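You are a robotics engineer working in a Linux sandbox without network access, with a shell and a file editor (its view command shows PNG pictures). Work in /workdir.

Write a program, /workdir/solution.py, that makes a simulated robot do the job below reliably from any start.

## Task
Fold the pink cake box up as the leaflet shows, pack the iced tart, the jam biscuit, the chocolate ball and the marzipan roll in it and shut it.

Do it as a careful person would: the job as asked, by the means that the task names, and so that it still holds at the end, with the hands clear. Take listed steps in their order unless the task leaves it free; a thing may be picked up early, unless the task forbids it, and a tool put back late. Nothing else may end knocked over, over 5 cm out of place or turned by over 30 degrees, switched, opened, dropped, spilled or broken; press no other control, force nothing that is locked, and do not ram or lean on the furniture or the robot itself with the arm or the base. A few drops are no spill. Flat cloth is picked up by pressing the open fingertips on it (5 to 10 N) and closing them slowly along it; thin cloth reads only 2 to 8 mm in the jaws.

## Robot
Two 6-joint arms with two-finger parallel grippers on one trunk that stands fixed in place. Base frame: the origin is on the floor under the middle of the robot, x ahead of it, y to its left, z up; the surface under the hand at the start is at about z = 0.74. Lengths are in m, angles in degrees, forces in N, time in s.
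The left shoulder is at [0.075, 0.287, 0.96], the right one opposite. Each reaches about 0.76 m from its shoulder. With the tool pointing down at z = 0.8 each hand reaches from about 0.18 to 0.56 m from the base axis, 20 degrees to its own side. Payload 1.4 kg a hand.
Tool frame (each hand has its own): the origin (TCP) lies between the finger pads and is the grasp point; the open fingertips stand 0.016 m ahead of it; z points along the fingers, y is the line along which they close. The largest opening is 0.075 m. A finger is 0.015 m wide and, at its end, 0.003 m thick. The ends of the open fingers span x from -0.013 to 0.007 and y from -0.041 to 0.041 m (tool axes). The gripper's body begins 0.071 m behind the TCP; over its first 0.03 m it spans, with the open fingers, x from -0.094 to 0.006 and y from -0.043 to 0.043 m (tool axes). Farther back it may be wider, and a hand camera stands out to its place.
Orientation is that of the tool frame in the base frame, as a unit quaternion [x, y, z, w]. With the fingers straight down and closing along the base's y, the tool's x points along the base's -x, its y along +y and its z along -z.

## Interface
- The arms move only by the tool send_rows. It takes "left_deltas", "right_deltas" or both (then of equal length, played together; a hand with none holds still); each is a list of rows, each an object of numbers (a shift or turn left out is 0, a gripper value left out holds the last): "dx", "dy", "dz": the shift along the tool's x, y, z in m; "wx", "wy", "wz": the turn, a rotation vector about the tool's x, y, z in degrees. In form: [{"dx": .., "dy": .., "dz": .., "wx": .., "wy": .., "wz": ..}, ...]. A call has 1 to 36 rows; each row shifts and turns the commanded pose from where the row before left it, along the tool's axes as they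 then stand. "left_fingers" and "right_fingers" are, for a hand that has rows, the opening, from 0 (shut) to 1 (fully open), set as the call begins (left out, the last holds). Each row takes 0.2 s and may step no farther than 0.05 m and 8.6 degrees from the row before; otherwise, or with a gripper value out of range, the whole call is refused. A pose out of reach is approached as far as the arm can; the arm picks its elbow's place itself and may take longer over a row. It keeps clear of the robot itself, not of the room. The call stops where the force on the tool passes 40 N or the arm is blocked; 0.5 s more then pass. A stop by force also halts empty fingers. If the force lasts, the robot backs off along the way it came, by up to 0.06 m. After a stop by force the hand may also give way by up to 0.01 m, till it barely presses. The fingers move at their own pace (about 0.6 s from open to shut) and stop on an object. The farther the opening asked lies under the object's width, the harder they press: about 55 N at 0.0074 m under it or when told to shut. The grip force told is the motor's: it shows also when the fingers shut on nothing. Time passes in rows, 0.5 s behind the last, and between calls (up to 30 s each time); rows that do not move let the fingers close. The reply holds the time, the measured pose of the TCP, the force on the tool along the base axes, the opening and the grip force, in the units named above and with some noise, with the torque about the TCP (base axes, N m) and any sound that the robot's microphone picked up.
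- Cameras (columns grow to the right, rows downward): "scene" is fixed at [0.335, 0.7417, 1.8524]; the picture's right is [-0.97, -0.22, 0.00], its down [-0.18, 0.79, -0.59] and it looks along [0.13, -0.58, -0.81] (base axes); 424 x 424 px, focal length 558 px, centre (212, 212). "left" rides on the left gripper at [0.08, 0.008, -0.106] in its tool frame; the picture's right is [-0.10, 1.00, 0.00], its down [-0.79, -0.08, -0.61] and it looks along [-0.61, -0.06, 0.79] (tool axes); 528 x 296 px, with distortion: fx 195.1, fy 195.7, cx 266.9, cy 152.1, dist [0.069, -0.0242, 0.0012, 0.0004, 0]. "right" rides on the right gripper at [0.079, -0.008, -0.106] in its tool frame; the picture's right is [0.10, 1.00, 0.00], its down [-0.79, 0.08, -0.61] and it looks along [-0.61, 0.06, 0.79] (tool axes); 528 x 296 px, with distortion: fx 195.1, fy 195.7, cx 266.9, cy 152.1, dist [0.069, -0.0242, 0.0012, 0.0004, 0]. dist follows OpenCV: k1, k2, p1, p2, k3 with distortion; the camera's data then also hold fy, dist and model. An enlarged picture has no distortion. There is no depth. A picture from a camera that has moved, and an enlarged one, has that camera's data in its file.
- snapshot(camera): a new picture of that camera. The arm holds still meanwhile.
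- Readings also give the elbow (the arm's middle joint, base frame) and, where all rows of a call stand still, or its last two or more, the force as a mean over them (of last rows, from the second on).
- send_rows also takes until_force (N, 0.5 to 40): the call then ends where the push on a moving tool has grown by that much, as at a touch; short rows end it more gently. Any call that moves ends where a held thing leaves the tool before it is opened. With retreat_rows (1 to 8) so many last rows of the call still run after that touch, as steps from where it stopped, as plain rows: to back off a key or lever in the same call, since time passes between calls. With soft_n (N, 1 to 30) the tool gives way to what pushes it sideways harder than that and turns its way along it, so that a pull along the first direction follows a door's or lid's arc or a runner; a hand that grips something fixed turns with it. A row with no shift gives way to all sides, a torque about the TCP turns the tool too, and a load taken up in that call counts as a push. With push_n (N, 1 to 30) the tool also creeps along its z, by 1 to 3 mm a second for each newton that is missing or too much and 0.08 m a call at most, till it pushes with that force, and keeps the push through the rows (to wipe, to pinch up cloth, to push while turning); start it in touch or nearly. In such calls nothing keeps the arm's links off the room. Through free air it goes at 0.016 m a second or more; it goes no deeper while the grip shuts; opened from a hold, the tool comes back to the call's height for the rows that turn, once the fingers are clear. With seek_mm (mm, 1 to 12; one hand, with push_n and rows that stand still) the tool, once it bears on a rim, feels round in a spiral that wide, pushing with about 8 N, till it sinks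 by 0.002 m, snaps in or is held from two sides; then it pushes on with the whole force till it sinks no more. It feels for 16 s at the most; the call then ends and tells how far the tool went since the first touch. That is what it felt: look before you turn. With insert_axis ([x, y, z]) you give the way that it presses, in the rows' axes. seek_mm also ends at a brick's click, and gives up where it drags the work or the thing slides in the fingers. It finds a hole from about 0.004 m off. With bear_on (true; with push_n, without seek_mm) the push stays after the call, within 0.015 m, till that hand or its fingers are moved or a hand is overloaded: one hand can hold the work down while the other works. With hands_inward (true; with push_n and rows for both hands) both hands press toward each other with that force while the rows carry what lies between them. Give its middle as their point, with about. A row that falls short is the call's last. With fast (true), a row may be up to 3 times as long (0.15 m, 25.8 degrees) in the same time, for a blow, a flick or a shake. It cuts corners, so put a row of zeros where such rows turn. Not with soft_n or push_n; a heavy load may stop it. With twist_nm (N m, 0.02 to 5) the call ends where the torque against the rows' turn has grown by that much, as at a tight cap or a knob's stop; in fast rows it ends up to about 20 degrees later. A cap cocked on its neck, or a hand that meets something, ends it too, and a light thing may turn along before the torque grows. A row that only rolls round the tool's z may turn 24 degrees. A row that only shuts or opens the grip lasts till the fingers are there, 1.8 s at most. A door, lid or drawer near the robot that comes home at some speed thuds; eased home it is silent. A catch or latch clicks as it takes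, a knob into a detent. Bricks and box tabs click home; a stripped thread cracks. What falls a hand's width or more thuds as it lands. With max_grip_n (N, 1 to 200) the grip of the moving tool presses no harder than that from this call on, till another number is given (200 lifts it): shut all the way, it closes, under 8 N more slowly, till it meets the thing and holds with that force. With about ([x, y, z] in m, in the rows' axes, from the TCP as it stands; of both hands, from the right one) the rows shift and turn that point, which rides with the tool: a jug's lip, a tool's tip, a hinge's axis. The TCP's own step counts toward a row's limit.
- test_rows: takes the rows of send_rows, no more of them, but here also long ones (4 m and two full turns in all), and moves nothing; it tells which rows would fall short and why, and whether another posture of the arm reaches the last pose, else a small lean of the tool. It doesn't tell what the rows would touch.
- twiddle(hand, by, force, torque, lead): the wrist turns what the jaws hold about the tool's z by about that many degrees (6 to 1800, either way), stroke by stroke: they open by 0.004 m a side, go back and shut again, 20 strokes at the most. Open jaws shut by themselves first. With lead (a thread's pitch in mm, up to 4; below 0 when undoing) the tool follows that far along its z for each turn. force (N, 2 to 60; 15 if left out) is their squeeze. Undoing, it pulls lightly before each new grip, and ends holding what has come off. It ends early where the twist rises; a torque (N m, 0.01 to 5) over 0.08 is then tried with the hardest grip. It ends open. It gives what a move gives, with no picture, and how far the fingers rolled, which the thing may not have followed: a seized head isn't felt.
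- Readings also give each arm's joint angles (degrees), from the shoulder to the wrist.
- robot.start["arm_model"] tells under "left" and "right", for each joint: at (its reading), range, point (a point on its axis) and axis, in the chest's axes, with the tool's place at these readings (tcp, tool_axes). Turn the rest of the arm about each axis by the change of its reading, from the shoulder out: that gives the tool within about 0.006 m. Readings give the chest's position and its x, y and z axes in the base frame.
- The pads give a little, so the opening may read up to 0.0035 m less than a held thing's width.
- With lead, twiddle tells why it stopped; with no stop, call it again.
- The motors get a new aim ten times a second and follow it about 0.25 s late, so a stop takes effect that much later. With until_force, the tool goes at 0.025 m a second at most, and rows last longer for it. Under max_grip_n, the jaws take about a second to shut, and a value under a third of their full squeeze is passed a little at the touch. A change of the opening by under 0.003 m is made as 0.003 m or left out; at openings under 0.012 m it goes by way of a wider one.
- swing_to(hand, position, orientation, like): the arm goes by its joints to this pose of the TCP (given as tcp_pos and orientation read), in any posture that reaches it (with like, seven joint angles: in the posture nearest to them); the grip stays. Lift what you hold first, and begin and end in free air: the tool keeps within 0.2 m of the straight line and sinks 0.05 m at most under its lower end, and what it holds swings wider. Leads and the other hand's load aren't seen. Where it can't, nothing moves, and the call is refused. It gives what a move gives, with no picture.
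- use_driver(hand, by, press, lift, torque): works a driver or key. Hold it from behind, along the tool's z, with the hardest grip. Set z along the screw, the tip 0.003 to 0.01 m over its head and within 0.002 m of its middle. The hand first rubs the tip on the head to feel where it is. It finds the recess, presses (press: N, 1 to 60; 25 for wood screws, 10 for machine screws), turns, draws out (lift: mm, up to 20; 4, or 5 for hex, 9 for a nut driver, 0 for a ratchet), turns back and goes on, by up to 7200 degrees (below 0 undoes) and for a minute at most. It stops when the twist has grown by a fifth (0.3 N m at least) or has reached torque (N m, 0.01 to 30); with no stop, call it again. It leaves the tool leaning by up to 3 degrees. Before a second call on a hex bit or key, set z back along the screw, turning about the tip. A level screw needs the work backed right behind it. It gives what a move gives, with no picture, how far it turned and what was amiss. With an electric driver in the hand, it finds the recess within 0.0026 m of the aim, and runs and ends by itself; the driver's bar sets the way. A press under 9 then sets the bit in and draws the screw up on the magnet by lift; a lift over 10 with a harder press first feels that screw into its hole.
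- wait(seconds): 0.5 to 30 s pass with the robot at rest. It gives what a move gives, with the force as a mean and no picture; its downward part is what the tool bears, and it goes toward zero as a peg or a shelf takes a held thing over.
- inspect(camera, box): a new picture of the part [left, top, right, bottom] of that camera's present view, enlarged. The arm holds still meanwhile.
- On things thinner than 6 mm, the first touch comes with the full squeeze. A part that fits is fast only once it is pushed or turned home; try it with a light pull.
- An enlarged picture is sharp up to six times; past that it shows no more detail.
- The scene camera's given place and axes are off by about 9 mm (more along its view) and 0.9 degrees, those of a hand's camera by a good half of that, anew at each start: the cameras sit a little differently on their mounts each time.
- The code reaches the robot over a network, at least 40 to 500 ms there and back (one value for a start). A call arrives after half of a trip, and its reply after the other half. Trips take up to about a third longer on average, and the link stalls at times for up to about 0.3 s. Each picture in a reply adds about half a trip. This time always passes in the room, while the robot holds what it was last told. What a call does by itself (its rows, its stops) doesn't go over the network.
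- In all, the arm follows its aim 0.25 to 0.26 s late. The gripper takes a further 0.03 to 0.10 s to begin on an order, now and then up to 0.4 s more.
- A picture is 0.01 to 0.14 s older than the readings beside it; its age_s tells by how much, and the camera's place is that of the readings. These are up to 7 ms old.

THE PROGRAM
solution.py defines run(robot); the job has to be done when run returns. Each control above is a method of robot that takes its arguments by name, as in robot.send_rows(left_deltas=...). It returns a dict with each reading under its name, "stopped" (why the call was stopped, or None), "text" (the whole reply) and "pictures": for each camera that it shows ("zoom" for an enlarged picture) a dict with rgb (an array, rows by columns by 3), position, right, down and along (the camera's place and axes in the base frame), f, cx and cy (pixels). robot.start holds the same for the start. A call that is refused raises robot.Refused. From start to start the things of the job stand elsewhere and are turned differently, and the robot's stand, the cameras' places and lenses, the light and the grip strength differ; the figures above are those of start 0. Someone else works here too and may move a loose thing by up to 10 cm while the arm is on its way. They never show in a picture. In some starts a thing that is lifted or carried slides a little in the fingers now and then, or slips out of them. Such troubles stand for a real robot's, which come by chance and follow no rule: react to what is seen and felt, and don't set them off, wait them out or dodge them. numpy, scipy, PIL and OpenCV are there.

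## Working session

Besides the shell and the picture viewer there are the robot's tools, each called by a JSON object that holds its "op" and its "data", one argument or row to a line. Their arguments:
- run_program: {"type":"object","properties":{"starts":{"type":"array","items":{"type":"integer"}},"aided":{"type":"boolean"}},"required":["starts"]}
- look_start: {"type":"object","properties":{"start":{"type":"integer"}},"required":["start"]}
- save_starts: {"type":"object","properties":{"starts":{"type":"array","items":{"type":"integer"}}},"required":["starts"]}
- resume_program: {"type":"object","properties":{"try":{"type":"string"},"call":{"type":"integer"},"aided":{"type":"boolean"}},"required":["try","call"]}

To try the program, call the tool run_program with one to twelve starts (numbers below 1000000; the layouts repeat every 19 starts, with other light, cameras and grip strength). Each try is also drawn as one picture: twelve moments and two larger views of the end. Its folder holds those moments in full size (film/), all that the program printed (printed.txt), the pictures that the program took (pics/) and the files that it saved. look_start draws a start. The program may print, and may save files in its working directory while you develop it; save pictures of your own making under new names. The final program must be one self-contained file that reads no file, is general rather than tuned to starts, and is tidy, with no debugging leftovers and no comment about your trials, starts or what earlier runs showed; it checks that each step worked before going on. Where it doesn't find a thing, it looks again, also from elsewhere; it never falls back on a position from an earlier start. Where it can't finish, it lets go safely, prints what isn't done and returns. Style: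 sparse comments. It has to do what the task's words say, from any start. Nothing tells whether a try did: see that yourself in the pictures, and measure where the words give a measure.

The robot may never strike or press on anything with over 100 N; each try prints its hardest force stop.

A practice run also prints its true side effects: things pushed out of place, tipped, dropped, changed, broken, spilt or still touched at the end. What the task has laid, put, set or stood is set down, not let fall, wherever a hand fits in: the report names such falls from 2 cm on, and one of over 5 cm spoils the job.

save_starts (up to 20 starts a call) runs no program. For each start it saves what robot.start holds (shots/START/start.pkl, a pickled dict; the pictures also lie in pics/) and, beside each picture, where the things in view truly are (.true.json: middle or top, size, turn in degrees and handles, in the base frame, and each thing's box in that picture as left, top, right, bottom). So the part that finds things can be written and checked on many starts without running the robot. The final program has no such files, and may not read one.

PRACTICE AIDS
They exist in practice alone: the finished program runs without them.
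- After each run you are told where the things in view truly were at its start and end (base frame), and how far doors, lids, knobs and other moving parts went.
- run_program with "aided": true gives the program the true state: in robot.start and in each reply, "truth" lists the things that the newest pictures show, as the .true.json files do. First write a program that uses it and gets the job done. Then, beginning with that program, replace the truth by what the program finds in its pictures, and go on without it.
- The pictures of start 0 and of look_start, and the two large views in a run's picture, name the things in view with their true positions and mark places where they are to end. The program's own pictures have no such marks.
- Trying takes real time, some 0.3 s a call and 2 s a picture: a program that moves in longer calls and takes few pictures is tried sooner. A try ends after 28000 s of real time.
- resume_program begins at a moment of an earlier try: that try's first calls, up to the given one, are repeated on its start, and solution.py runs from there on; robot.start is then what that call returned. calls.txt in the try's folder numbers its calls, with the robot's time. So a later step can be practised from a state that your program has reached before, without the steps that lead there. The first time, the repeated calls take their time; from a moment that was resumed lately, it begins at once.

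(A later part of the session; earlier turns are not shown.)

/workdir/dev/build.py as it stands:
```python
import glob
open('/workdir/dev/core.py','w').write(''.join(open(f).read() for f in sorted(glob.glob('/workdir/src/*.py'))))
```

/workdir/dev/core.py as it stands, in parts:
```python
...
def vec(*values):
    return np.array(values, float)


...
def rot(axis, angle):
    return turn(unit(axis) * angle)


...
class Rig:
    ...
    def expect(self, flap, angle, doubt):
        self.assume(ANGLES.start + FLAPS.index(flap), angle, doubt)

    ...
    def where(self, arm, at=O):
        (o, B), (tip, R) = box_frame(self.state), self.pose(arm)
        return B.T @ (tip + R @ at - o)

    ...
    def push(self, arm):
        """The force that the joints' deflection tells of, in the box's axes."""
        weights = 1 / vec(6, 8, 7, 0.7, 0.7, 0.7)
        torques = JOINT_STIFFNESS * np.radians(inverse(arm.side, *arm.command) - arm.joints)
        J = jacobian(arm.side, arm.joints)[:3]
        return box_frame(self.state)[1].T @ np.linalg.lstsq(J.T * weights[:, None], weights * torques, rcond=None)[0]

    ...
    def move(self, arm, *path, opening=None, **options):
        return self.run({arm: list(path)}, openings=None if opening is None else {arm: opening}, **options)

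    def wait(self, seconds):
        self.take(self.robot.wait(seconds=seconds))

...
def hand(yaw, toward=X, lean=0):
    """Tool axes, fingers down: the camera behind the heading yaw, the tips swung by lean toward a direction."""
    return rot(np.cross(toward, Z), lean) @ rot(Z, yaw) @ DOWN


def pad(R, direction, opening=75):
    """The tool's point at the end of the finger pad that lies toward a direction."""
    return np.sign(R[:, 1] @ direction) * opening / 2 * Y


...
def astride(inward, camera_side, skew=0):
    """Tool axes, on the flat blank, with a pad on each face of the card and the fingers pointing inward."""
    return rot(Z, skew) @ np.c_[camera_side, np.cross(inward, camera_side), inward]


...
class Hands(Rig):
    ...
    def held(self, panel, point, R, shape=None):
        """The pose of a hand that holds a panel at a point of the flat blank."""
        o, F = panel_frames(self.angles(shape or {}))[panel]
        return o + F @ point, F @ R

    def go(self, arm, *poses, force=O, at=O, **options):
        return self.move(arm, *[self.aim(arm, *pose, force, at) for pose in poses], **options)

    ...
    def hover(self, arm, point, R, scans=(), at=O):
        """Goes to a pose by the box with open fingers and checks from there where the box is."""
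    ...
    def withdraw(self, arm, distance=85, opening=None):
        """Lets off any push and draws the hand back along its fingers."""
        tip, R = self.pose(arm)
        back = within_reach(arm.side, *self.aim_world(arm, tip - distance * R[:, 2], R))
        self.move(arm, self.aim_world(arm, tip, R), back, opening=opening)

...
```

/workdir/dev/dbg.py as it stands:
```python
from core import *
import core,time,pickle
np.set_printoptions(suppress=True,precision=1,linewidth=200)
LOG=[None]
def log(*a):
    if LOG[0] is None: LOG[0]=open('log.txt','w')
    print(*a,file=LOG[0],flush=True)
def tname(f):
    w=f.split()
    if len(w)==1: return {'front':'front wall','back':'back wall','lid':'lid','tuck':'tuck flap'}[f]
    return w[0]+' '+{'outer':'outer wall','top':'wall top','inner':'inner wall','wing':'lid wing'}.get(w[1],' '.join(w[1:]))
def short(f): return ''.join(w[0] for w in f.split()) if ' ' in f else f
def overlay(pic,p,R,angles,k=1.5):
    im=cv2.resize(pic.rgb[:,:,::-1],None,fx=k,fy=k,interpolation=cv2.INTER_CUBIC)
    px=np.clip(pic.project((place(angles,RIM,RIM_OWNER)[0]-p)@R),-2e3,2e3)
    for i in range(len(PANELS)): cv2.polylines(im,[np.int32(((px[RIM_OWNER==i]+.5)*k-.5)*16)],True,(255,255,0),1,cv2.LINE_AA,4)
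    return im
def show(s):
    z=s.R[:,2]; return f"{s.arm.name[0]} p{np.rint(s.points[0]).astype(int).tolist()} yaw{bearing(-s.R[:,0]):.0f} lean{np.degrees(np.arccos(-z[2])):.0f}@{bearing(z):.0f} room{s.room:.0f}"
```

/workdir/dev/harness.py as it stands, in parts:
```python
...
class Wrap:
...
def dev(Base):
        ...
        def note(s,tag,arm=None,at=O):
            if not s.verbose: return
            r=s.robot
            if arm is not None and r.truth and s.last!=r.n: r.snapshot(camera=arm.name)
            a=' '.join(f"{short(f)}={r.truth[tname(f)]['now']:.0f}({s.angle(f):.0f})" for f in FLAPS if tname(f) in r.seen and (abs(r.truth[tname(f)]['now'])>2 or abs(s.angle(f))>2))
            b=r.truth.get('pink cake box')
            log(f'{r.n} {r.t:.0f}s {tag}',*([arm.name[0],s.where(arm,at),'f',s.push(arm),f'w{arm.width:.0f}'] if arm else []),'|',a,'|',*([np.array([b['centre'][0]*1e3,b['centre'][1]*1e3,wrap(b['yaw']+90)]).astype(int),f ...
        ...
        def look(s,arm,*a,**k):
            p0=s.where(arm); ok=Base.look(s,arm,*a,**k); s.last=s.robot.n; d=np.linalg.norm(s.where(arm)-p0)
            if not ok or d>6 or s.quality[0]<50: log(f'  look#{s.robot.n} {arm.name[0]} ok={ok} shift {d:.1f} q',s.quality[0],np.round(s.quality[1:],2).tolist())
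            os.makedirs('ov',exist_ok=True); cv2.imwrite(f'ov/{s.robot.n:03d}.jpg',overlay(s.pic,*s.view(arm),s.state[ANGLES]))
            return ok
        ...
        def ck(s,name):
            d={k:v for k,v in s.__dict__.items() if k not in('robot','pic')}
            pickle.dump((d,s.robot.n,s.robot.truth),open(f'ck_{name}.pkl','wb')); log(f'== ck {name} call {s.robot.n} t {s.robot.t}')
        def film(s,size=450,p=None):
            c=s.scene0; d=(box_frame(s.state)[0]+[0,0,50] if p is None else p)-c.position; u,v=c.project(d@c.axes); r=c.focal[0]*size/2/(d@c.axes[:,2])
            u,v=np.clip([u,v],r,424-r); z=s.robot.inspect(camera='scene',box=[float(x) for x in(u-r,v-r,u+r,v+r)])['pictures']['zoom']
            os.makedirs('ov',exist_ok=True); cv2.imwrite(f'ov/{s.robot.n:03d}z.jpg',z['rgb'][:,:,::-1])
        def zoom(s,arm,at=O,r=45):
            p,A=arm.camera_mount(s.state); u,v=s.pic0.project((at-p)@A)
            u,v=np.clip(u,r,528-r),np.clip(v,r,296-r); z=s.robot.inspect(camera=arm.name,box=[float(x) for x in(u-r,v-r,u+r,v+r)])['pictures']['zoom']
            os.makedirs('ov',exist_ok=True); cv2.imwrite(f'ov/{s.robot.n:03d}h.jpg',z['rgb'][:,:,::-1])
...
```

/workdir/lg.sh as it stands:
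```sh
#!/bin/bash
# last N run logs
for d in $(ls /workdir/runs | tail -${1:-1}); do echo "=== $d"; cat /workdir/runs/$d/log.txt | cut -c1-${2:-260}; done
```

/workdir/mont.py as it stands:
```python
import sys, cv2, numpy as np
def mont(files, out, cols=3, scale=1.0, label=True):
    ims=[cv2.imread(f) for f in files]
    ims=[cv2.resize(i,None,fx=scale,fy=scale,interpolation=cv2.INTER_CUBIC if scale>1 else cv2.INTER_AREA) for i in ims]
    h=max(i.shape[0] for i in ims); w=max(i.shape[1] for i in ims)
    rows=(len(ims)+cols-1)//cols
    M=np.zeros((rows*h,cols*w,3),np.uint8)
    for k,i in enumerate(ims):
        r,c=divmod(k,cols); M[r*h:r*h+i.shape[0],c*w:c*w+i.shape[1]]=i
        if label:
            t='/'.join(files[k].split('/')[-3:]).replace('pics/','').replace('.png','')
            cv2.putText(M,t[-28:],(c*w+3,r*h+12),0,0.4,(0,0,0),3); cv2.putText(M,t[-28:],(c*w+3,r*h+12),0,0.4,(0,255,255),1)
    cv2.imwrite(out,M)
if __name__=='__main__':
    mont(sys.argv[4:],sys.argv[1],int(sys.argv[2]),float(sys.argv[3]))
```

```bash
cd /workdir; ./lg.sh 1 | sed 's/rbe=[-0-9()]*//; s/([-0-9]*)//g'; python3 mont.py tmp/m.jpg 4 0.7 runs/035_start0/ov/*h.jpg runs/035_start0/ov/*z.jpg
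```

```text
=== 035_start0
179 297s lift l [  9.5 192.4  16.7] f [ 0.  -3.3  3. ] w75 | back=68 lo=6 lt=5 li=5 lfe=87 lbe=86  | [360 229   2]  [357 231   3]
181 300s mid l [  6.  152.1  48.1] f [-0.7 -3.   1.5] w75 | back=68 lt=58 li=20 lfe=87 lbe=86  | [360 229   2]  [357 231   3]
183 303s up l [-11.6  80.5  67.1] f [-1.5 -0.7  4.8] w75 | front=82 back=68 lfe=87 lbe=86  | [360 229   2]  [357 231   3]
185 304s over l [-10.3  56.   62.5] f [-1.4 -0.6  3.9] w75 | front=82 back=68 lfe=87 lbe=86  | [360 229   2]  [357 231   3]
188 311s rest l [  9.8 219.1 127.9] f [-0.7 -1.   2.2] w75 | front=82 back=68 lid=-52 li=6  | [360 229   2]  [357 231   3]
== ck lifted call 189 t 310.7
191 313s behind l [-10.9 181.7  72.1] f [-0.1 -1.   0.3] w50 | front=82 back=68 lt=37 li=6  | [360 229   2]  [357 231   3]
193 317s in l [-12.3  61.5  67.7] f [-1.3 -0.8  4.2] w50 | front=82 back=68 li=6 lfe=87 lbe=86  | [360 229   2]  [357 231   3]
195 318s fork48 l [-11.4  78.9  53.8] f [-1.2 -1.2  3. ] w47 | front=82 back=68 lt=37 lfe=87 lbe=86  | [360 229   2]  [357 231   3]
198 320s fork42 l [-10.4  79.7  39.1] f [-1.5 -1.2  4. ] w42 | back=68 lt=37 li=6 lfe=87 lbe=86  | [360 229   2]  [357 231   3]
201 322s fork32 l [-10.3  83.   26.5] f [-0.8 -1.1  2.1] w32 | back=68 lt=37 li=6 lfe=87 lbe=86  | [360 229   2]  [357 231   3]
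204 324s fork16 l [-10.3  87.4  19.6] f [-1.6 -1.3  4.1] w17 | back=68 lt=37 li=6 lfe=87 lbe=86  | [360 229   2]  [357 231   3]
207 326s fork0 l [-10.6  88.7  19.6] f [-1.3 -0.8  3.7] w1 | back=68 lt=37 li=6 lfe=90 lbe=86  | [360 229   2]  [357 231   3]
211 329s end l [-39.7  89.6  88. ] f [-2.2 -1.1  7. ] w40 | front=82 back=68 lfe=87 lbe=86  | [360 229   2]  [357 231   3]
== ck rolled call 212 t 329.1
```

View /workdir/tmp/m.jpg

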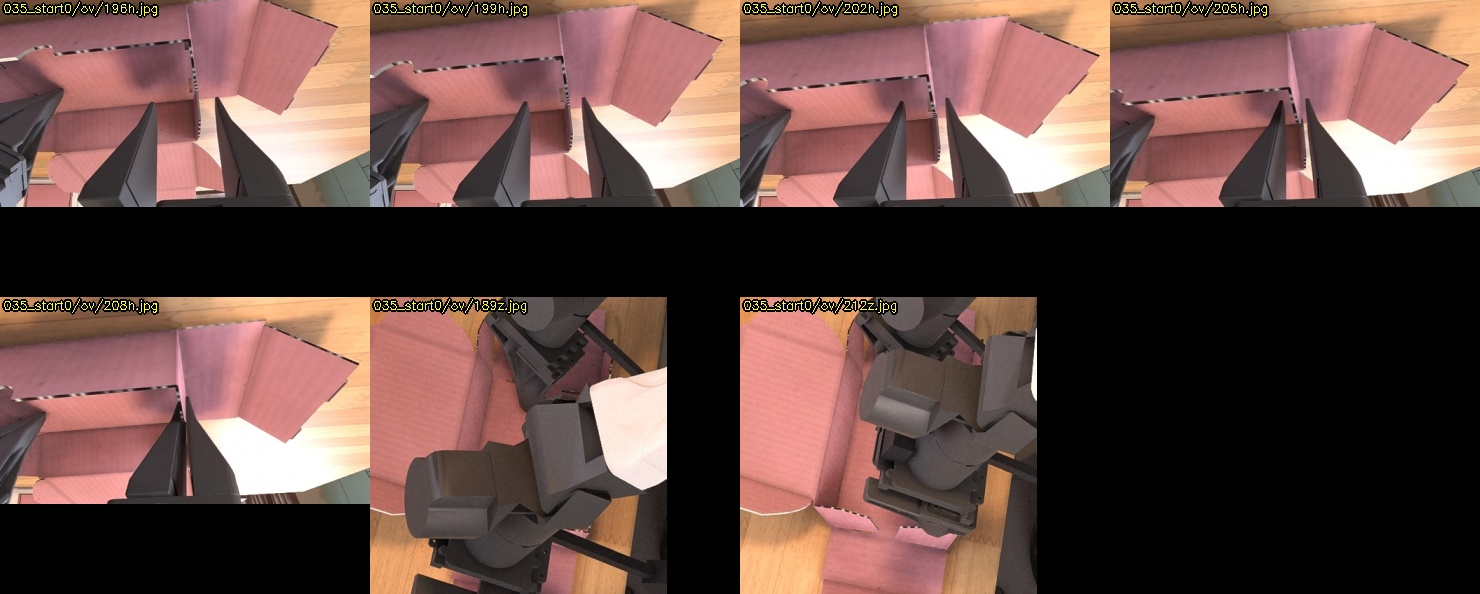

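```bash
cd /workdir; cat > solution.py <<'E'
import sys; sys.path.insert(0,'/workdir/dev')
from harness import *
@guard
def run(robot):
    g=dev(Folder)(robot,'/workdir/runs/032_start0/ck_ears.pkl'); L,R=g.left,g.right
    g.expect('left front ear',86,2); g.expect('left back ear',86,2)
    s=1; arm=L
    Rl=rot(X,-2*s)@hand(0); at=pad(Rl,s*Y); push=8
    P=lambda v,z,u=10:vec(u,s*v,z)
    g.hover(arm,P(200,70),Rl,at=at)
    g.go(arm,(P(203,14),Rl),at=at,step=15); g.look(arm)
    g.move(arm,g.aim(arm,P(202,0),Rl,-8*Z,at),g.aim(arm,P(197,0),Rl,-8*Z-push*s*Y,at),g.aim(arm,P(197,0),Rl,-3*Z-push*s*Y,at),step=4)
    g.move(arm,g.aim(arm,P(197,5),Rl,-push*s*Y+1*Z,at),step=2)
    g.move(arm,g.aim(arm,P(193,18),Rl,-3.5*s*Y+1*Z,at),step=4); g.note('lift',arm,at)
    o=g.where(arm,at); v0=s*o[1]-104
    R2=hand(0,X,20)
    def arc(a,r,f):
        k=np.clip((a-10)/60,0,1); Rr=hand(0,X,20*k)
        return g.aim(arm,P(v0+r*np.cos(np.radians(a)),r*np.sin(np.radians(a))-2,10-22*k),Rr,rot(X,s*a)@vec(0,-s*f,1),at)
    for seg in(((20,103,2.5),(30,100,2)),((40,98,1.5),(50,95,1)),((60,90,.5),(75,82,0)),((90,76,0),(105,74,0))):
        g.move(arm,*[arc(*a) for a in seg],step=6); g.note(f'arc{seg[1][0]}',arm,at)
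    g.wait(5)
    g.go(arm,(P(100,80,-12),R2),(P(160,110,-12),R2),(P(200,120,-12),R2),at=at); g.note('rest',arm,at); g.film(300)
    g.ck('lifted')
    at=pad(R2,-s*Y,50)
    g.go(arm,(P(190,100,-12),R2),(P(180,72,-12),R2),at=at,opening=50); g.note('behind',arm,at)
    g.go(arm,(P(100,72,-12),R2),(P(60,72,-12),R2),at=at,step=10); g.note('in',arm,at)
    for w,c,z in((48,76,56),(42,77,42),(32,80,28),(16,85,22),(0,88,22)):
        g.go(arm,(P(c,z,-12),R2),opening=w,step=5,max_grip_n=30,pause=1); g.note(f'fork{w}',arm); g.zoom(arm,r=110)
    g.move(arm,opening=40,max_grip_n=200); g.withdraw(arm,80); g.note('end',arm); g.film(300); g.ck('rolled')
E
```

```text
(no output)
```

{"op": "resume_program", "data": {
  "try": "032_start0",
  "call": 171,
  "aided": true
}}

```text
start 0: the program ran to its end; ended at 333 s after 43 calls; force stops 0; side effects: cakebox is still touched; picture: runs/036_start0/film.png
truly, at the start (base frame, m): pink cake box middle [0.407, 0.15, 0.741], turned -84.0 degrees; iced tart middle [0.486, -0.153, 0.756], turned -41.0 degrees; pink cake box inside top [0.411, 0.15, 0.742], turned -84.0 degrees; jam biscuit middle [0.558, -0.216, 0.756], turned -41.0 degrees; chocolate ball middle [0.407, -0.244, 0.759], turned -41.0 degrees; marzipan roll middle [0.48, -0.307, 0.756], turned -35.0 degrees; cake sheet middle [0.483, -0.23, 0.744], turned -41.0 degrees; pink cake box front wall middle [0.323, 0.141, 0.741], turned to 0.0 degrees (shut 90.0, open 0.0); pink cake box right front ear middle [0.337, 0.028, 0.741], turned to -0.0 degrees (shut 90.0, open 0.0); pink cake box left front ear middle [0.312, 0.254, 0.741], turned to -0.0 degrees (shut 90.0, open 0.0); pink cake box right inner wall middle [0.426, -0.022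, 0.741], turned to 0.0 degrees (shut 90.0, open 0.0); pink cake box right outer wall middle [0.42, 0.034, 0.741], turned to -0.0 degrees (shut 90.0, open 0.0); pink cake box right wall top middle [0.423, 0.005, 0.741], turned to 0.0 degrees (shut 90.0, open 0.0); pink cake box left outer wall middle [0.394, 0.266, 0.741], turned to -0.0 degrees (shut 90.0, open 0.0); pink cake box left wall top middle [0.391, 0.294, 0.741], turned to 0.0 degrees (shut 90.0, open 0.0); pink cake box back wall middle [0.491, 0.159, 0.741], turned to -0.0 degrees (shut 90.0, open 0.0)
truly, at the end (base frame, m): pink cake box middle [0.36, 0.229, 0.741], turned -88.0 degrees; iced tart middle [0.486, -0.153, 0.756], turned -41.0 degrees; pink cake box inside top [0.364, 0.229, 0.742], turned -88.0 degrees; jam biscuit middle [0.558, -0.216, 0.756], turned -41.0 degrees; chocolate ball middle [0.407, -0.244, 0.759], turned -41.0 degrees; marzipan roll middle [0.48, -0.307, 0.756], turned -35.0 degrees; pink cake box right outer wall middle [0.364, 0.112, 0.741], turned to 0.6 degrees (shut 90.0, open 0.0); pink cake box left front ear middle [0.321, 0.318, 0.769], turned to 86.9 degrees (shut 90.0, open 0.0); pink cake box right back ear middle [0.435, 0.117, 0.762], turned to -8.5 degrees (shut 90.0, open 0.0); pink cake box back wall middle [0.429, 0.231, 0.765], turned to 66.9 degrees (shut 90.0, open 0.0); pink cake box right wall top middle [0.365, 0.084, 0.742], turned to -0.0 degrees (shut 90.0, open 0.0); pink cake box right front ear middle [0.301, 0.113, 0.765], turned to -1.0 degrees (shut 90.0, open 0.0); pink cake box front wall middle [0.298, 0.227, 0.766], turned to 81.7 degrees (shut 90.0, open 0.0); pink cake box right inner wall middle [0.365, 0.056, 0.742], turned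 to -0.1 degrees (shut 90.0, open 0.0); pink cake box left back ear middle [0.402, 0.321, 0.774], turned to 85.7 degrees (shut 90.0, open 0.0); pink cake box left outer wall middle [0.357, 0.346, 0.744], turned to 5.8 degrees (shut 90.0, open 0.0)
truly, parts that move: pink cake box front wall turns from 90 (shut) to 0 (open) degrees: 0 at the start, 0 to 81.7 on the way, 81.7 at the end; pink cake box right front ear turns from 90 (shut) to 0 (open) degrees: -0 at the start, -1 to -0 on the way, -1 at the end; pink cake box left front ear turns from 90 (shut) to 0 (open) degrees: -0 at the start, -0 to 90.1 on the way, 86.9 at the end; pink cake box right inner wall turns from 90 (shut) to 0 (open) degrees: 0 at the start, -0.1 to 0 on the way, -0.1 at the end; pink cake box right outer wall turns from 90 (shut) to 0 (open) degrees: -0 at the start, -0 to 0.6 on the way, 0.6 at the end; pink cake box right wall top turns from 90 (shut) to 0 (open) degrees: 0 at the start, 0 to 0 on the way, -0 at the end; pink cake box left outer wall turns from 90 (shut) to 0 (open) degrees: -0 at the start, -0 to 21.9 on the way, 5.8 at the end; pink cake box left wall top turns from 90 (shut) to 0 (open) degrees: 0 at the start, 0 to 39.5 on the way, 31.7 at the end
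```

```bash
cd /workdir; ./lg.sh 1 | sed 's/rbe=[-0-9()]*//; s/([-0-9]*)//g'; python3 mont.py tmp/m.jpg 4 0.6 runs/036_start0/ov/*h.jpg runs/036_start0/ov/*z.jpg
```

```text
=== 036_start0
179 297s lift l [  8.4 192.2  15.3] f [ 0.2 -3.8  2.4] w75 | back=67 lo=5 lt=6 li=5 lfe=87 lbe=86  | [360 229   2]  [357 231   3]
181 299s arc30 l [  9.  178.9  46. ] f [-1.  -3.5  2.5] w75 | back=67 lo=14 lt=15 li=14 lfe=87 lbe=86  | [360 229   2]  [357 231   3]
183 301s arc50 l [  1.1 152.1  69.2] f [-1.4 -2.6  3. ] w75 | back=67 lo=22 lt=40 li=14 lfe=87 lbe=86  | [360 229   2]  [357 231   3]
185 303s arc75 l [-11.9 107.7  73. ] f [-1.3 -1.2  4.5] w75 | front=82 back=67 lo=6 lt=32 lfe=87 lbe=86  | [360 229   2]  [357 231   3]
187 306s arc105 l [-11.8  65.5  64.7] f [-1.8 -0.7  4.9] w75 | front=82 back=67 lo=6 lfe=87 lbe=86  | [360 229   2]  [357 231   3]
190 314s rest l [-12.5 199.5 119.3] f [-0.7 -1.3  1.9] w75 | front=82 back=67 lt=32 lfe=87  | [360 229   2]  [357 231   3]
== ck lifted call 191 t 313.9
193 316s behind l [-12.  183.6  72.1] f [-0.2 -0.8  0.4] w50 | front=82 back=67 lo=6 lt=32  | [360 229   2]  [357 231   3]
195 320s in l [-11.2  61.4  68.1] f [-1.2 -0.9  3.7] w50 | front=82 back=67 lo=6 lt=32 lfe=87 lbe=86  | [360 229   2]  [357 231   3]
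197 322s fork48 l [-11.   77.5  54.4] f [-0.6 -0.8  1.8] w47 | front=82 back=67 lo=6 lt=32 lfe=87 lbe=86  | [360 229   2]  [357 231   3]
200 324s fork42 l [-10.8  79.   41.1] f [-0.5 -1.   1.2] w42 | front=82 back=67 lo=6 lt=32 lfe=87 lbe=86  | [360 229   2]  [357 231   3]
203 326s fork32 l [-11.2  82.   25.4] f [-1.5 -1.1  4. ] w32 | back=67 lo=6 lt=32 lfe=87 lbe=86  | [360 229   2]  [357 231   3]
206 328s fork16 l [-10.9  87.2  19.4] f [-1.5 -1.3  4.1] w17 | back=67 lo=6 lt=32 lfe=87 lbe=86  | [360 229   2]  [357 231   3]
209 329s fork0 l [-11.9  88.3  18.6] f [-1.6 -0.4  5.1] w1 | back=67 lo=6 lt=32 lfe=90 lbe=86  | [360 229   2]  [357 231   3]
213 332s end l [-40.9  87.8  88.4] f [-1.8 -0.9  5.7] w40 | front=82 back=67 lo=6 lfe=87 lbe=86  | [360 229   2]  [357 231   3]
== ck rolled call 214 t 332.4
```

View /workdir/tmp/m.jpg

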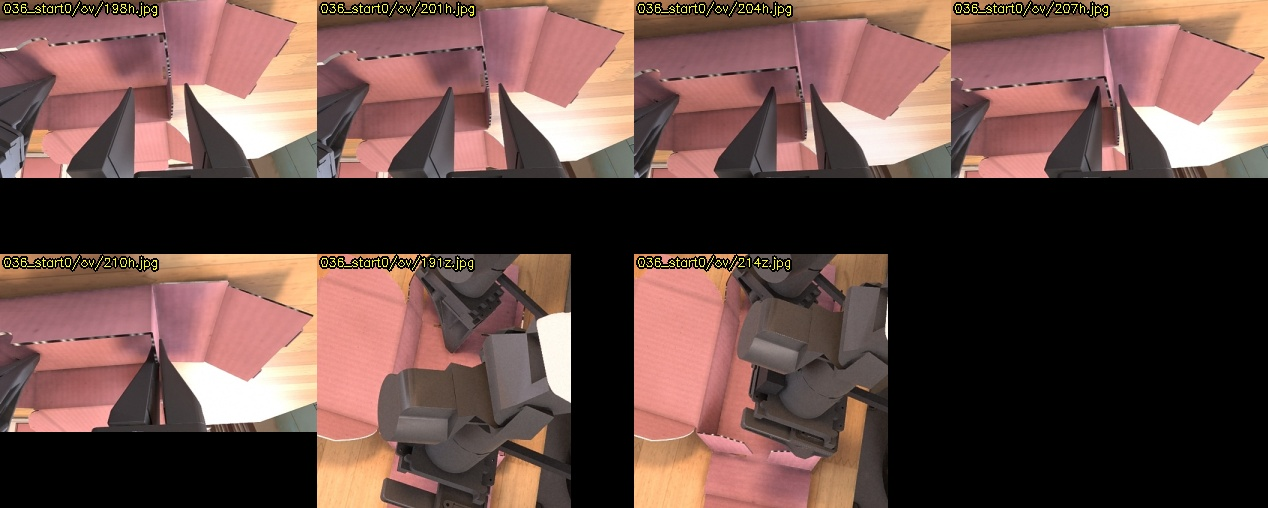

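```bash
cd /workdir; cat >> src/e_fold.py <<'E'

    def lift_edge(self, arm, push=8):
        """Raises a side flap's free edge by pushing a pad against it and drawing it up."""
        side, name = arm.side, arm.name
        R = rot(X, -2 * side) @ hand(0)
        at, inward = pad(R, side * Y), -side * Y
        aim = lambda y, z, force=O: self.aim(arm, vec(0, y * side, z), R, force, at)
        self.hover(arm, vec(0, 200 * side, 70), R, at=at)
        self.move(arm, aim(203, 14), step=15)
        self.look(arm)
        self.move(arm, aim(202, 0, -8 * Z), aim(197, 0, push * inward - 8 * Z), aim(197, 0, push * inward - 3 * Z), step=4)
        self.move(arm, aim(197, 5, push * inward + Z), step=2)
        self.move(arm, aim(193, 18, 3.5 * inward + Z), aim(178, 38, 2 * inward + Z), aim(156, 54, 2 * inward + Z), step=5)
        self.note('lifted', arm, at)
        self.move(arm, aim(190, 60), aim(200, 85))
        for part, angle, doubt in (('outer', 2, 2), ('top', 33, 10), ('inner', 6, 4)):
            self.expect(f'{name} {part}', angle, doubt)
        self.look(arm, [(name + ' top', -5, 70)])
        self.note('rest', arm, at)

    def raise_side(self, arm):
        side, name = arm.side, arm.name
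        outer, top, inner = (f'{name} {part}' for part in ('outer', 'top', 'inner'))
        A = astride(-side * Y, -X)

        def at(up, over, y=175):
            tip, R = self.held(inner, vec(-5, y * side, 0), A, {outer: up, top: over - self.angle(inner)})
            return tip, rot(-Y, 12 * up / 90) @ R

        up, over = self.angle(outer), self.angle(top) + self.angle(inner) + 12
        self.go(arm, at(up, over, 215), opening=50, step=15)
        self.go(arm, at(up, over), step=10)
        self.move(arm, opening=0)
        self.note('grip', arm)
        self.move(arm, *[self.aim(arm, *at(a, np.interp(a, [up, 90], [over, 30])), Z * (1 - a / 45)) for a in np.linspace(up, 90, 7)], step=8)
        self.note('up', arm)
        self.wait(8)
        self.go(arm, at(70, 25), at(52, 25))
        self.move(arm, opening=75)
        self.go(arm, at(52, 25, 235))
        for flap, angle, doubt in ((outer, 50, 10), (top, 28, 10), (inner, 6, 4)):
            self.expect(flap, angle, doubt)
        self.look(arm)
        self.note('rest', arm)
E
python3 dev/build.py
cat > solution.py <<'E'
import sys; sys.path.insert(0,'/workdir/dev')
from harness import *
@guard
def run(robot):
    g=dev(Folder)(robot,'/workdir/runs/032_start0/ck_ears.pkl'); L,R=g.left,g.right
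    g.expect('left front ear',86,2); g.expect('left back ear',86,2)
    s=1; arm=L
    g.lift_edge(L); g.raise_side(L); g.ck('raised')
    P=lambda v,z,u=-10:vec(u,s*v,z)
    R2=hand(0,X,20)
    at=pad(R2,-s*Y,75)
    g.go(arm,(P(165,115),R2),(P(160,72),R2),at=at); g.note('behind',arm,at)
    g.go(arm,(P(100,72),R2),at=at,step=10); g.note('in',arm,at)
    g.go(arm,(P(62,70),R2),at=at,step=10); g.note('in',arm,at)
    for w,c,z in((66,86,54),(52,82,42),(36,82,28),(18,85,22),(0,88,22)):
        g.go(arm,(P(c,z),R2),opening=w,step=5,max_grip_n=30,pause=1); g.note(f'fork{w}',arm); g.zoom(arm,r=110)
    g.move(arm,opening=40,max_grip_n=200); g.withdraw(arm,80); g.note('end',arm); g.ck('rolled')
E
```

```text
(no output)
```

{"op": "resume_program", "data": {
  "try": "032_start0",
  "call": 171,
  "aided": true
}}

```text
start 0: the program ran to its end; ended at 344 s after 45 calls; force stops 1, the hardest at 40 N; side effects: none; picture: runs/037_start0/film.png
truly, at the start (base frame, m): pink cake box middle [0.407, 0.15, 0.741], turned -84.0 degrees; iced tart middle [0.486, -0.153, 0.756], turned -41.0 degrees; pink cake box inside top [0.411, 0.15, 0.742], turned -84.0 degrees; jam biscuit middle [0.558, -0.216, 0.756], turned -41.0 degrees; chocolate ball middle [0.407, -0.244, 0.759], turned -41.0 degrees; marzipan roll middle [0.48, -0.307, 0.756], turned -35.0 degrees; cake sheet middle [0.483, -0.23, 0.744], turned -41.0 degrees; pink cake box front wall middle [0.323, 0.141, 0.741], turned to 0.0 degrees (shut 90.0, open 0.0); pink cake box right front ear middle [0.337, 0.028, 0.741], turned to -0.0 degrees (shut 90.0, open 0.0); pink cake box left front ear middle [0.312, 0.254, 0.741], turned to -0.0 degrees (shut 90.0, open 0.0); pink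 cake box right inner wall middle [0.426, -0.022, 0.741], turned to 0.0 degrees (shut 90.0, open 0.0); pink cake box right outer wall middle [0.42, 0.034, 0.741], turned to -0.0 degrees (shut 90.0, open 0.0); pink cake box right wall top middle [0.423, 0.005, 0.741], turned to 0.0 degrees (shut 90.0, open 0.0); pink cake box left outer wall middle [0.394, 0.266, 0.741], turned to -0.0 degrees (shut 90.0, open 0.0); pink cake box left wall top middle [0.391, 0.294, 0.741], turned to 0.0 degrees (shut 90.0, open 0.0); pink cake box back wall middle [0.491, 0.159, 0.741], turned to -0.0 degrees (shut 90.0, open 0.0)
truly, at the end (base frame, m): pink cake box middle [0.359, 0.202, 0.741], turned -80.0 degrees; iced tart middle [0.486, -0.153, 0.756], turned -41.0 degrees; pink cake box inside top [0.363, 0.203, 0.742], turned -80.0 degrees; jam biscuit middle [0.558, -0.216, 0.756], turned -41.0 degrees; chocolate ball middle [0.407, -0.244, 0.759], turned -41.0 degrees; marzipan roll middle [0.48, -0.307, 0.756], turned -35.0 degrees; pink cake box back wall middle [0.424, 0.213, 0.766], turned to 73.0 degrees (shut 90.0, open 0.0); pink cake box left inner wall middle [0.341, 0.303, 0.814], turned to 33.0 degrees (shut 90.0, open 0.0); pink cake box front wall middle [0.294, 0.191, 0.766], turned to 74.5 degrees (shut 90.0, open 0.0); pink cake box right outer wall middle [0.379, 0.087, 0.741], turned to 0.3 degrees (shut 90.0, open 0.0); pink cake box left wall top middle [0.339, 0.316, 0.789], turned to 25.8 degrees (shut 90.0, open 0.0); pink cake box right back ear middle [0.447, 0.102, 0.763], turned to -9.1 degrees (shut 90.0, open 0.0); pink cake box left front ear middle [0.304, 0.283, 0.771], turned to 88.6 degrees (shut 90.0, open 0.0); pink cake box right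 front ear middle [0.314, 0.078, 0.764], turned to -1.0 degrees (shut 90.0, open 0.0); pink cake box left outer wall middle [0.341, 0.304, 0.764], turned to 61.8 degrees (shut 90.0, open 0.0); pink cake box right wall top middle [0.384, 0.059, 0.741], turned to -0.0 degrees (shut 90.0, open 0.0)
truly, parts that move: pink cake box front wall turns from 90 (shut) to 0 (open) degrees: 0 at the start, 0 to 81.7 on the way, 74.5 at the end; pink cake box right front ear turns from 90 (shut) to 0 (open) degrees: -0 at the start, -1 to -0 on the way, -1 at the end; pink cake box left front ear turns from 90 (shut) to 0 (open) degrees: -0 at the start, -0 to 147.6 on the way, 88.6 at the end; pink cake box right inner wall turns from 90 (shut) to 0 (open) degrees: 0 at the start, -0.1 to 0 on the way, -0.1 at the end; pink cake box right outer wall turns from 90 (shut) to 0 (open) degrees: -0 at the start, -0 to 0.6 on the way, 0.3 at the end; pink cake box right wall top turns from 90 (shut) to 0 (open) degrees: 0 at the start, 0 to 0 on the way, -0 at the end; pink cake box left outer wall turns from 90 (shut) to 0 (open) degrees: -0 at the start, -0 to 107.2 on the way, 61.8 at the end; pink cake box left wall top turns from 90 (shut) to 0 (open) degrees: 0 at the start, 0 to 51.2 on the way, 25.8 at the end
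```

```bash
cd /workdir; ./lg.sh 1 | sed 's/rbe=[-0-9()]*//; s/ | \[.*//'; python3 mont.py tmp/m.jpg 3 0.6 runs/037_start0/ov/*h.jpg
```

```text
=== 037_start0
179 299s lifted l [ -2.3 157.8  52. ] f [ 0.1 -3.   3. ] w75 | back=68(76) lo=6(0) lt=50(0) li=16(0) lfe=87(86) lbe=86(86) 
181 300s rest l [ -3.2 199.1  82.2] f [ 0.1 -1.2  3.1] w75 | front=82(84) back=68(76) lt=21(21) li=2(7) lfe=87(86) lbe=86(86) 
185 306s grip l [ -8.5 167.9  22.7] f [ 0.2 -0.   0.8] w1 | front=82(84) back=68(76) lt=30(21) li=11(7) lfe=87(86) 
187 311s up l [-18.7  81.6  77.1] f [ 0.9 -2.2  0.7] w1 | back=68(76) lo=81(1) lt=34(21) li=7(7) lfe=88(86) lbe=86(86) 
192 324s rest l [ -7.8 142.3 126. ] f [-0.3 -0.6  4.1] w74 | front=82(84) back=70(76) lt=23(46) li=4(7) lfe=87(86) 
== ck raised call 192 t 324.1
194 326s behind l [ -9.6 162.6  72.4] f [-0.1 -1.  -0.1] w74 | front=82(84) back=70(76) lo=45(34) lt=23(46) li=4(7) 
196 328s in l [-11.3 104.6  69. ] f [-1.3 -1.7  3.4] w74 | front=82(84) back=70(76) lo=73(34) lt=31(46) li=7(7) lfe=87(86) 
198 330s in l [-11.2  70.2  66.3] f [-1.  -2.7  2.6] w74 | back=70(76) lo=97(34) lt=37(46) li=9(7) lfe=124(86) lbe=111(86) 
200 332s fork66 l [-12.   92.8  55.8] f [ 0.6 -1.8 -2.1] w66 | back=75(76) lo=105(34) lt=51(46) li=16(7) lfe=138(86) lbe=138(86) 
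203 334s fork52 l [-11.9  86.   52.9] f [  4.5  -0.3 -13.6] w52 | back=76(76) lo=105(34) lt=46(46) li=28(7) lfe=141(86) lbe=141(86) 
206 336s fork36 l [-13.2  78.   47.7] f [  8.9   1.1 -26.6] w35 | back=77(76) lo=106(34) lt=41(46) li=36(7) lfe=144(86) lbe=144(86) 
209 338s fork18 l [-13.   71.1  46.1] f [ 10.8   2.1 -32.2] w18 | back=78(76) lo=106(34) lt=41(46) li=38(7) lfe=147(86) lbe=147(86) 
212 340s fork0 l [-12.7  71.3  45.9] f [ 10.6   2.4 -31.7] w16 | back=77(76) lo=107(34) lt=24(46) li=59(7) lfe=147(86) lbe=147(86) 
  # 214 ['stopped in row 1 (left hand): the force on the tool passed its limit at 40 N (the readings are from after the stop); the commanded pose is now the measured one']
216 343s end l [-40.9  80.5 119. ] f [-2.9 -0.4  8.6] w40 | front=74(84) back=73(76) lo=62(34) lt=26(46) li=33(7) lfe=89(86) 
== ck rolled call 216 t 343.3
```

View /workdir/tmp/m.jpg

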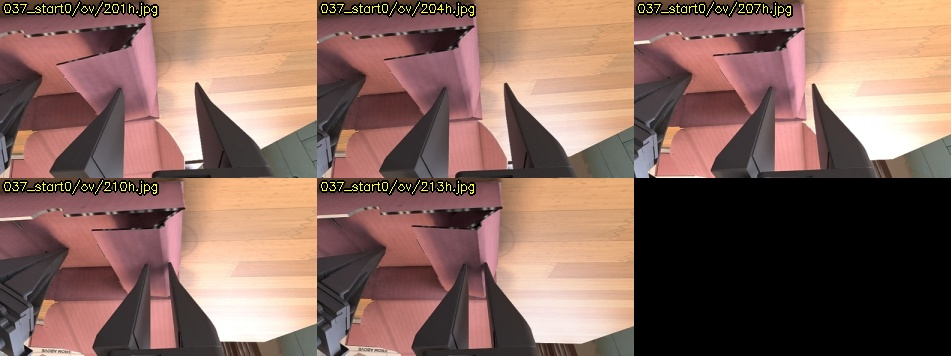

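```bash
cd /workdir; cat > solution.py <<'E'
import sys; sys.path.insert(0,'/workdir/dev')
from harness import *
@guard
def run(robot):
    g=dev(Folder)(robot,'/workdir/runs/037_start0/ck_raised.pkl'); L,R=g.left,g.right
    s=1; arm=L
    def F(v,z,tilt,w=48,u=-10):
        Rr=rot(X,-s*tilt)@hand(0,X,15)
        return vec(u,s*v,z)-Rr@pad(Rr,-s*Y,w),Rr
    C=lambda a,d=41:(94+d*np.cos(np.radians(a)),52+d*np.sin(np.radians(a)))
    g.go(arm,F(165,115,15),F(160,76,30),opening=48); g.note('behind',arm)
    g.go(arm,F(140,77,30),F(110,89,35),F(*C(115),40),step=8); g.note('in',arm)
    g.go(arm,F(*C(135),42),F(*C(155),34),step=5); g.note('155',arm); g.zoom(arm,r=110)
    g.go(arm,F(*C(180),22),step=5); g.note('180',arm); g.zoom(arm,r=110)
    for a,w,t in((200,45,14),(220,37,8),(240,25,3),(260,12,0),(266,0,0)):
        g.go(arm,F(*C(a,38),t,max(w,8)),opening=w,step=5,max_grip_n=30,pause=1); g.note(f'fork{w}',arm); g.zoom(arm,r=110)
        if np.linalg.norm(g.push(arm))>16: break
    g.move(arm,opening=40,max_grip_n=200); g.withdraw(arm,80); g.note('end',arm); g.ck('rolled')
E
```

```text
(no output)
```

{"op": "resume_program", "data": {
  "try": "037_start0",
  "call": 192,
  "aided": true
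}}

```text
start 0: the program ran to its end; ended at 341 s after 19 calls; force stops 0; side effects: cakebox is still touched; picture: runs/038_start0/film.png
truly, at the start (base frame, m): pink cake box middle [0.407, 0.15, 0.741], turned -84.0 degrees; iced tart middle [0.486, -0.153, 0.756], turned -41.0 degrees; pink cake box inside top [0.411, 0.15, 0.742], turned -84.0 degrees; jam biscuit middle [0.558, -0.216, 0.756], turned -41.0 degrees; chocolate ball middle [0.407, -0.244, 0.759], turned -41.0 degrees; marzipan roll middle [0.48, -0.307, 0.756], turned -35.0 degrees; cake sheet middle [0.483, -0.23, 0.744], turned -41.0 degrees; pink cake box front wall middle [0.323, 0.141, 0.741], turned to 0.0 degrees (shut 90.0, open 0.0); pink cake box right front ear middle [0.337, 0.028, 0.741], turned to -0.0 degrees (shut 90.0, open 0.0); pink cake box left front ear middle [0.312, 0.254, 0.741], turned to -0.0 degrees (shut 90.0, open 0.0); pink cake box right inner wall middle [0.426, -0.022, 0.741], turned to 0.0 degrees (shut 90.0, open 0.0); pink cake box right outer wall middle [0.42, 0.034, 0.741], turned to -0.0 degrees (shut 90.0, open 0.0); pink cake box right wall top middle [0.423, 0.005, 0.741], turned to 0.0 degrees (shut 90.0, open 0.0); pink cake box left outer wall middle [0.394, 0.266, 0.741], turned to -0.0 degrees (shut 90.0, open 0.0); pink cake box left wall top middle [0.391, 0.294, 0.741], turned to 0.0 degrees (shut 90.0, open 0.0); pink cake box back wall middle [0.491, 0.159, 0.741], turned to -0.0 degrees (shut 90.0, open 0.0)
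truly, at the end (base frame, m): pink cake box middle [0.36, 0.234, 0.741], turned -88.0 degrees; iced tart middle [0.486, -0.153, 0.756], turned -41.0 degrees; pink cake box inside top [0.364, 0.234, 0.742], turned -88.0 degrees; jam biscuit middle [0.558, -0.216, 0.756], turned -41.0 degrees; chocolate ball middle [0.407, -0.244, 0.759], turned -41.0 degrees; marzipan roll middle [0.48, -0.307, 0.756], turned -35.0 degrees; pink cake box right outer wall middle [0.364, 0.117, 0.741], turned to 0.5 degrees (shut 90.0, open 0.0); pink cake box left inner wall middle [0.357, 0.343, 0.807], turned to 51.0 degrees (shut 90.0, open 0.0); pink cake box right back ear middle [0.433, 0.122, 0.763], turned to -9.1 degrees (shut 90.0, open 0.0); pink cake box back wall middle [0.427, 0.236, 0.766], turned to 72.3 degrees (shut 90.0, open 0.0); pink cake box right wall top middle [0.364, 0.089, 0.741], turned to -0.0 degrees (shut 90.0, open 0.0); pink cake box right front ear middle [0.301, 0.118, 0.765], turned to -1.0 degrees (shut 90.0, open 0.0); pink cake box front wall middle [0.298, 0.232, 0.766], turned to 81.4 degrees (shut 90.0, open 0.0); pink cake box left wall top middle [0.357, 0.357, 0.784], turned to 23.0 degrees (shut 90.0, open 0.0); pink cake box left front ear middle [0.321, 0.323, 0.769], turned to 86.9 degrees (shut 90.0, open 0.0); pink cake box right inner wall middle [0.365, 0.061, 0.742], turned to -0.1 degrees (shut 90.0, open 0.0)
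truly, parts that move: pink cake box front wall turns from 90 (shut) to 0 (open) degrees: 0 at the start, 0 to 81.7 on the way, 81.4 at the end; pink cake box right front ear turns from 90 (shut) to 0 (open) degrees: -0 at the start, -1 to -0 on the way, -1 at the end; pink cake box left front ear turns from 90 (shut) to 0 (open) degrees: -0 at the start, -0 to 106.6 on the way, 86.9 at the end; pink cake box right inner wall turns from 90 (shut) to 0 (open) degrees: 0 at the start, -0.1 to 0 on the way, -0.1 at the end; pink cake box right outer wall turns from 90 (shut) to 0 (open) degrees: -0 at the start, -0 to 0.6 on the way, 0.5 at the end; pink cake box right wall top turns from 90 (shut) to 0 (open) degrees: 0 at the start, 0 to 0 on the way, -0 at the end; pink cake box left outer wall turns from 90 (shut) to 0 (open) degrees: -0 at the start, -0 to 92.7 on the way, 91.3 at the end; pink cake box left wall top turns from 90 (shut) to 0 (open) degrees: 0 at the start, 0 to 50.4 on the way, 23 at the end
```

```bash
cd /workdir; ./lg.sh 1 | sed 's/rbe=[-0-9()]*//; s/([-0-9]*)//g; s/ | \[.*//'; python3 mont.py tmp/m.jpg 4 0.6 runs/038_start0/ov/*h.jpg
```

```text
=== 038_start0
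194 326s behind l [-11.9 182.5  64.2] f [-0.  -0.7  0.8] w48 | front=82 back=70 lo=45 lt=23 li=4 lfe=87 
196 330s in l [-10.7  99.1  70.3] f [-0.2 -0.7  1.8] w48 | back=70 lo=85 lt=30 li=6 lfe=89 lbe=88 
198 332s 155 l [-11.5  78.4  54.7] f [-0.2 -0.2  0.7] w48 | back=70 lo=92 lt=28 li=40 lfe=106 lbe=98 
201 334s 180 l [-12.1  78.7  46.2] f [ 1.4 -1.9 -4.3] w48 | back=70 lo=93 lt=17 li=75 lfe=107 lbe=96 
204 336s fork45 l [-12.   80.2  44.9] f [  3.1  -1.8 -12. ] w44 | back=71 lo=92 lt=13 li=85 lfe=102 lbe=95 
207 337s fork37 l [-11.7  78.8  43.7] f [  5.   -0.8 -20.1] w37 | back=71 lo=91 lt=11 li=94 lfe=96 lbe=92 
211 340s end l [-34.5  89.4 113.9] f [-1.  -0.1  4.9] w40 | front=81 back=72 lt=23 li=51 lfe=87 
== ck rolled call 211 t 340.5
```

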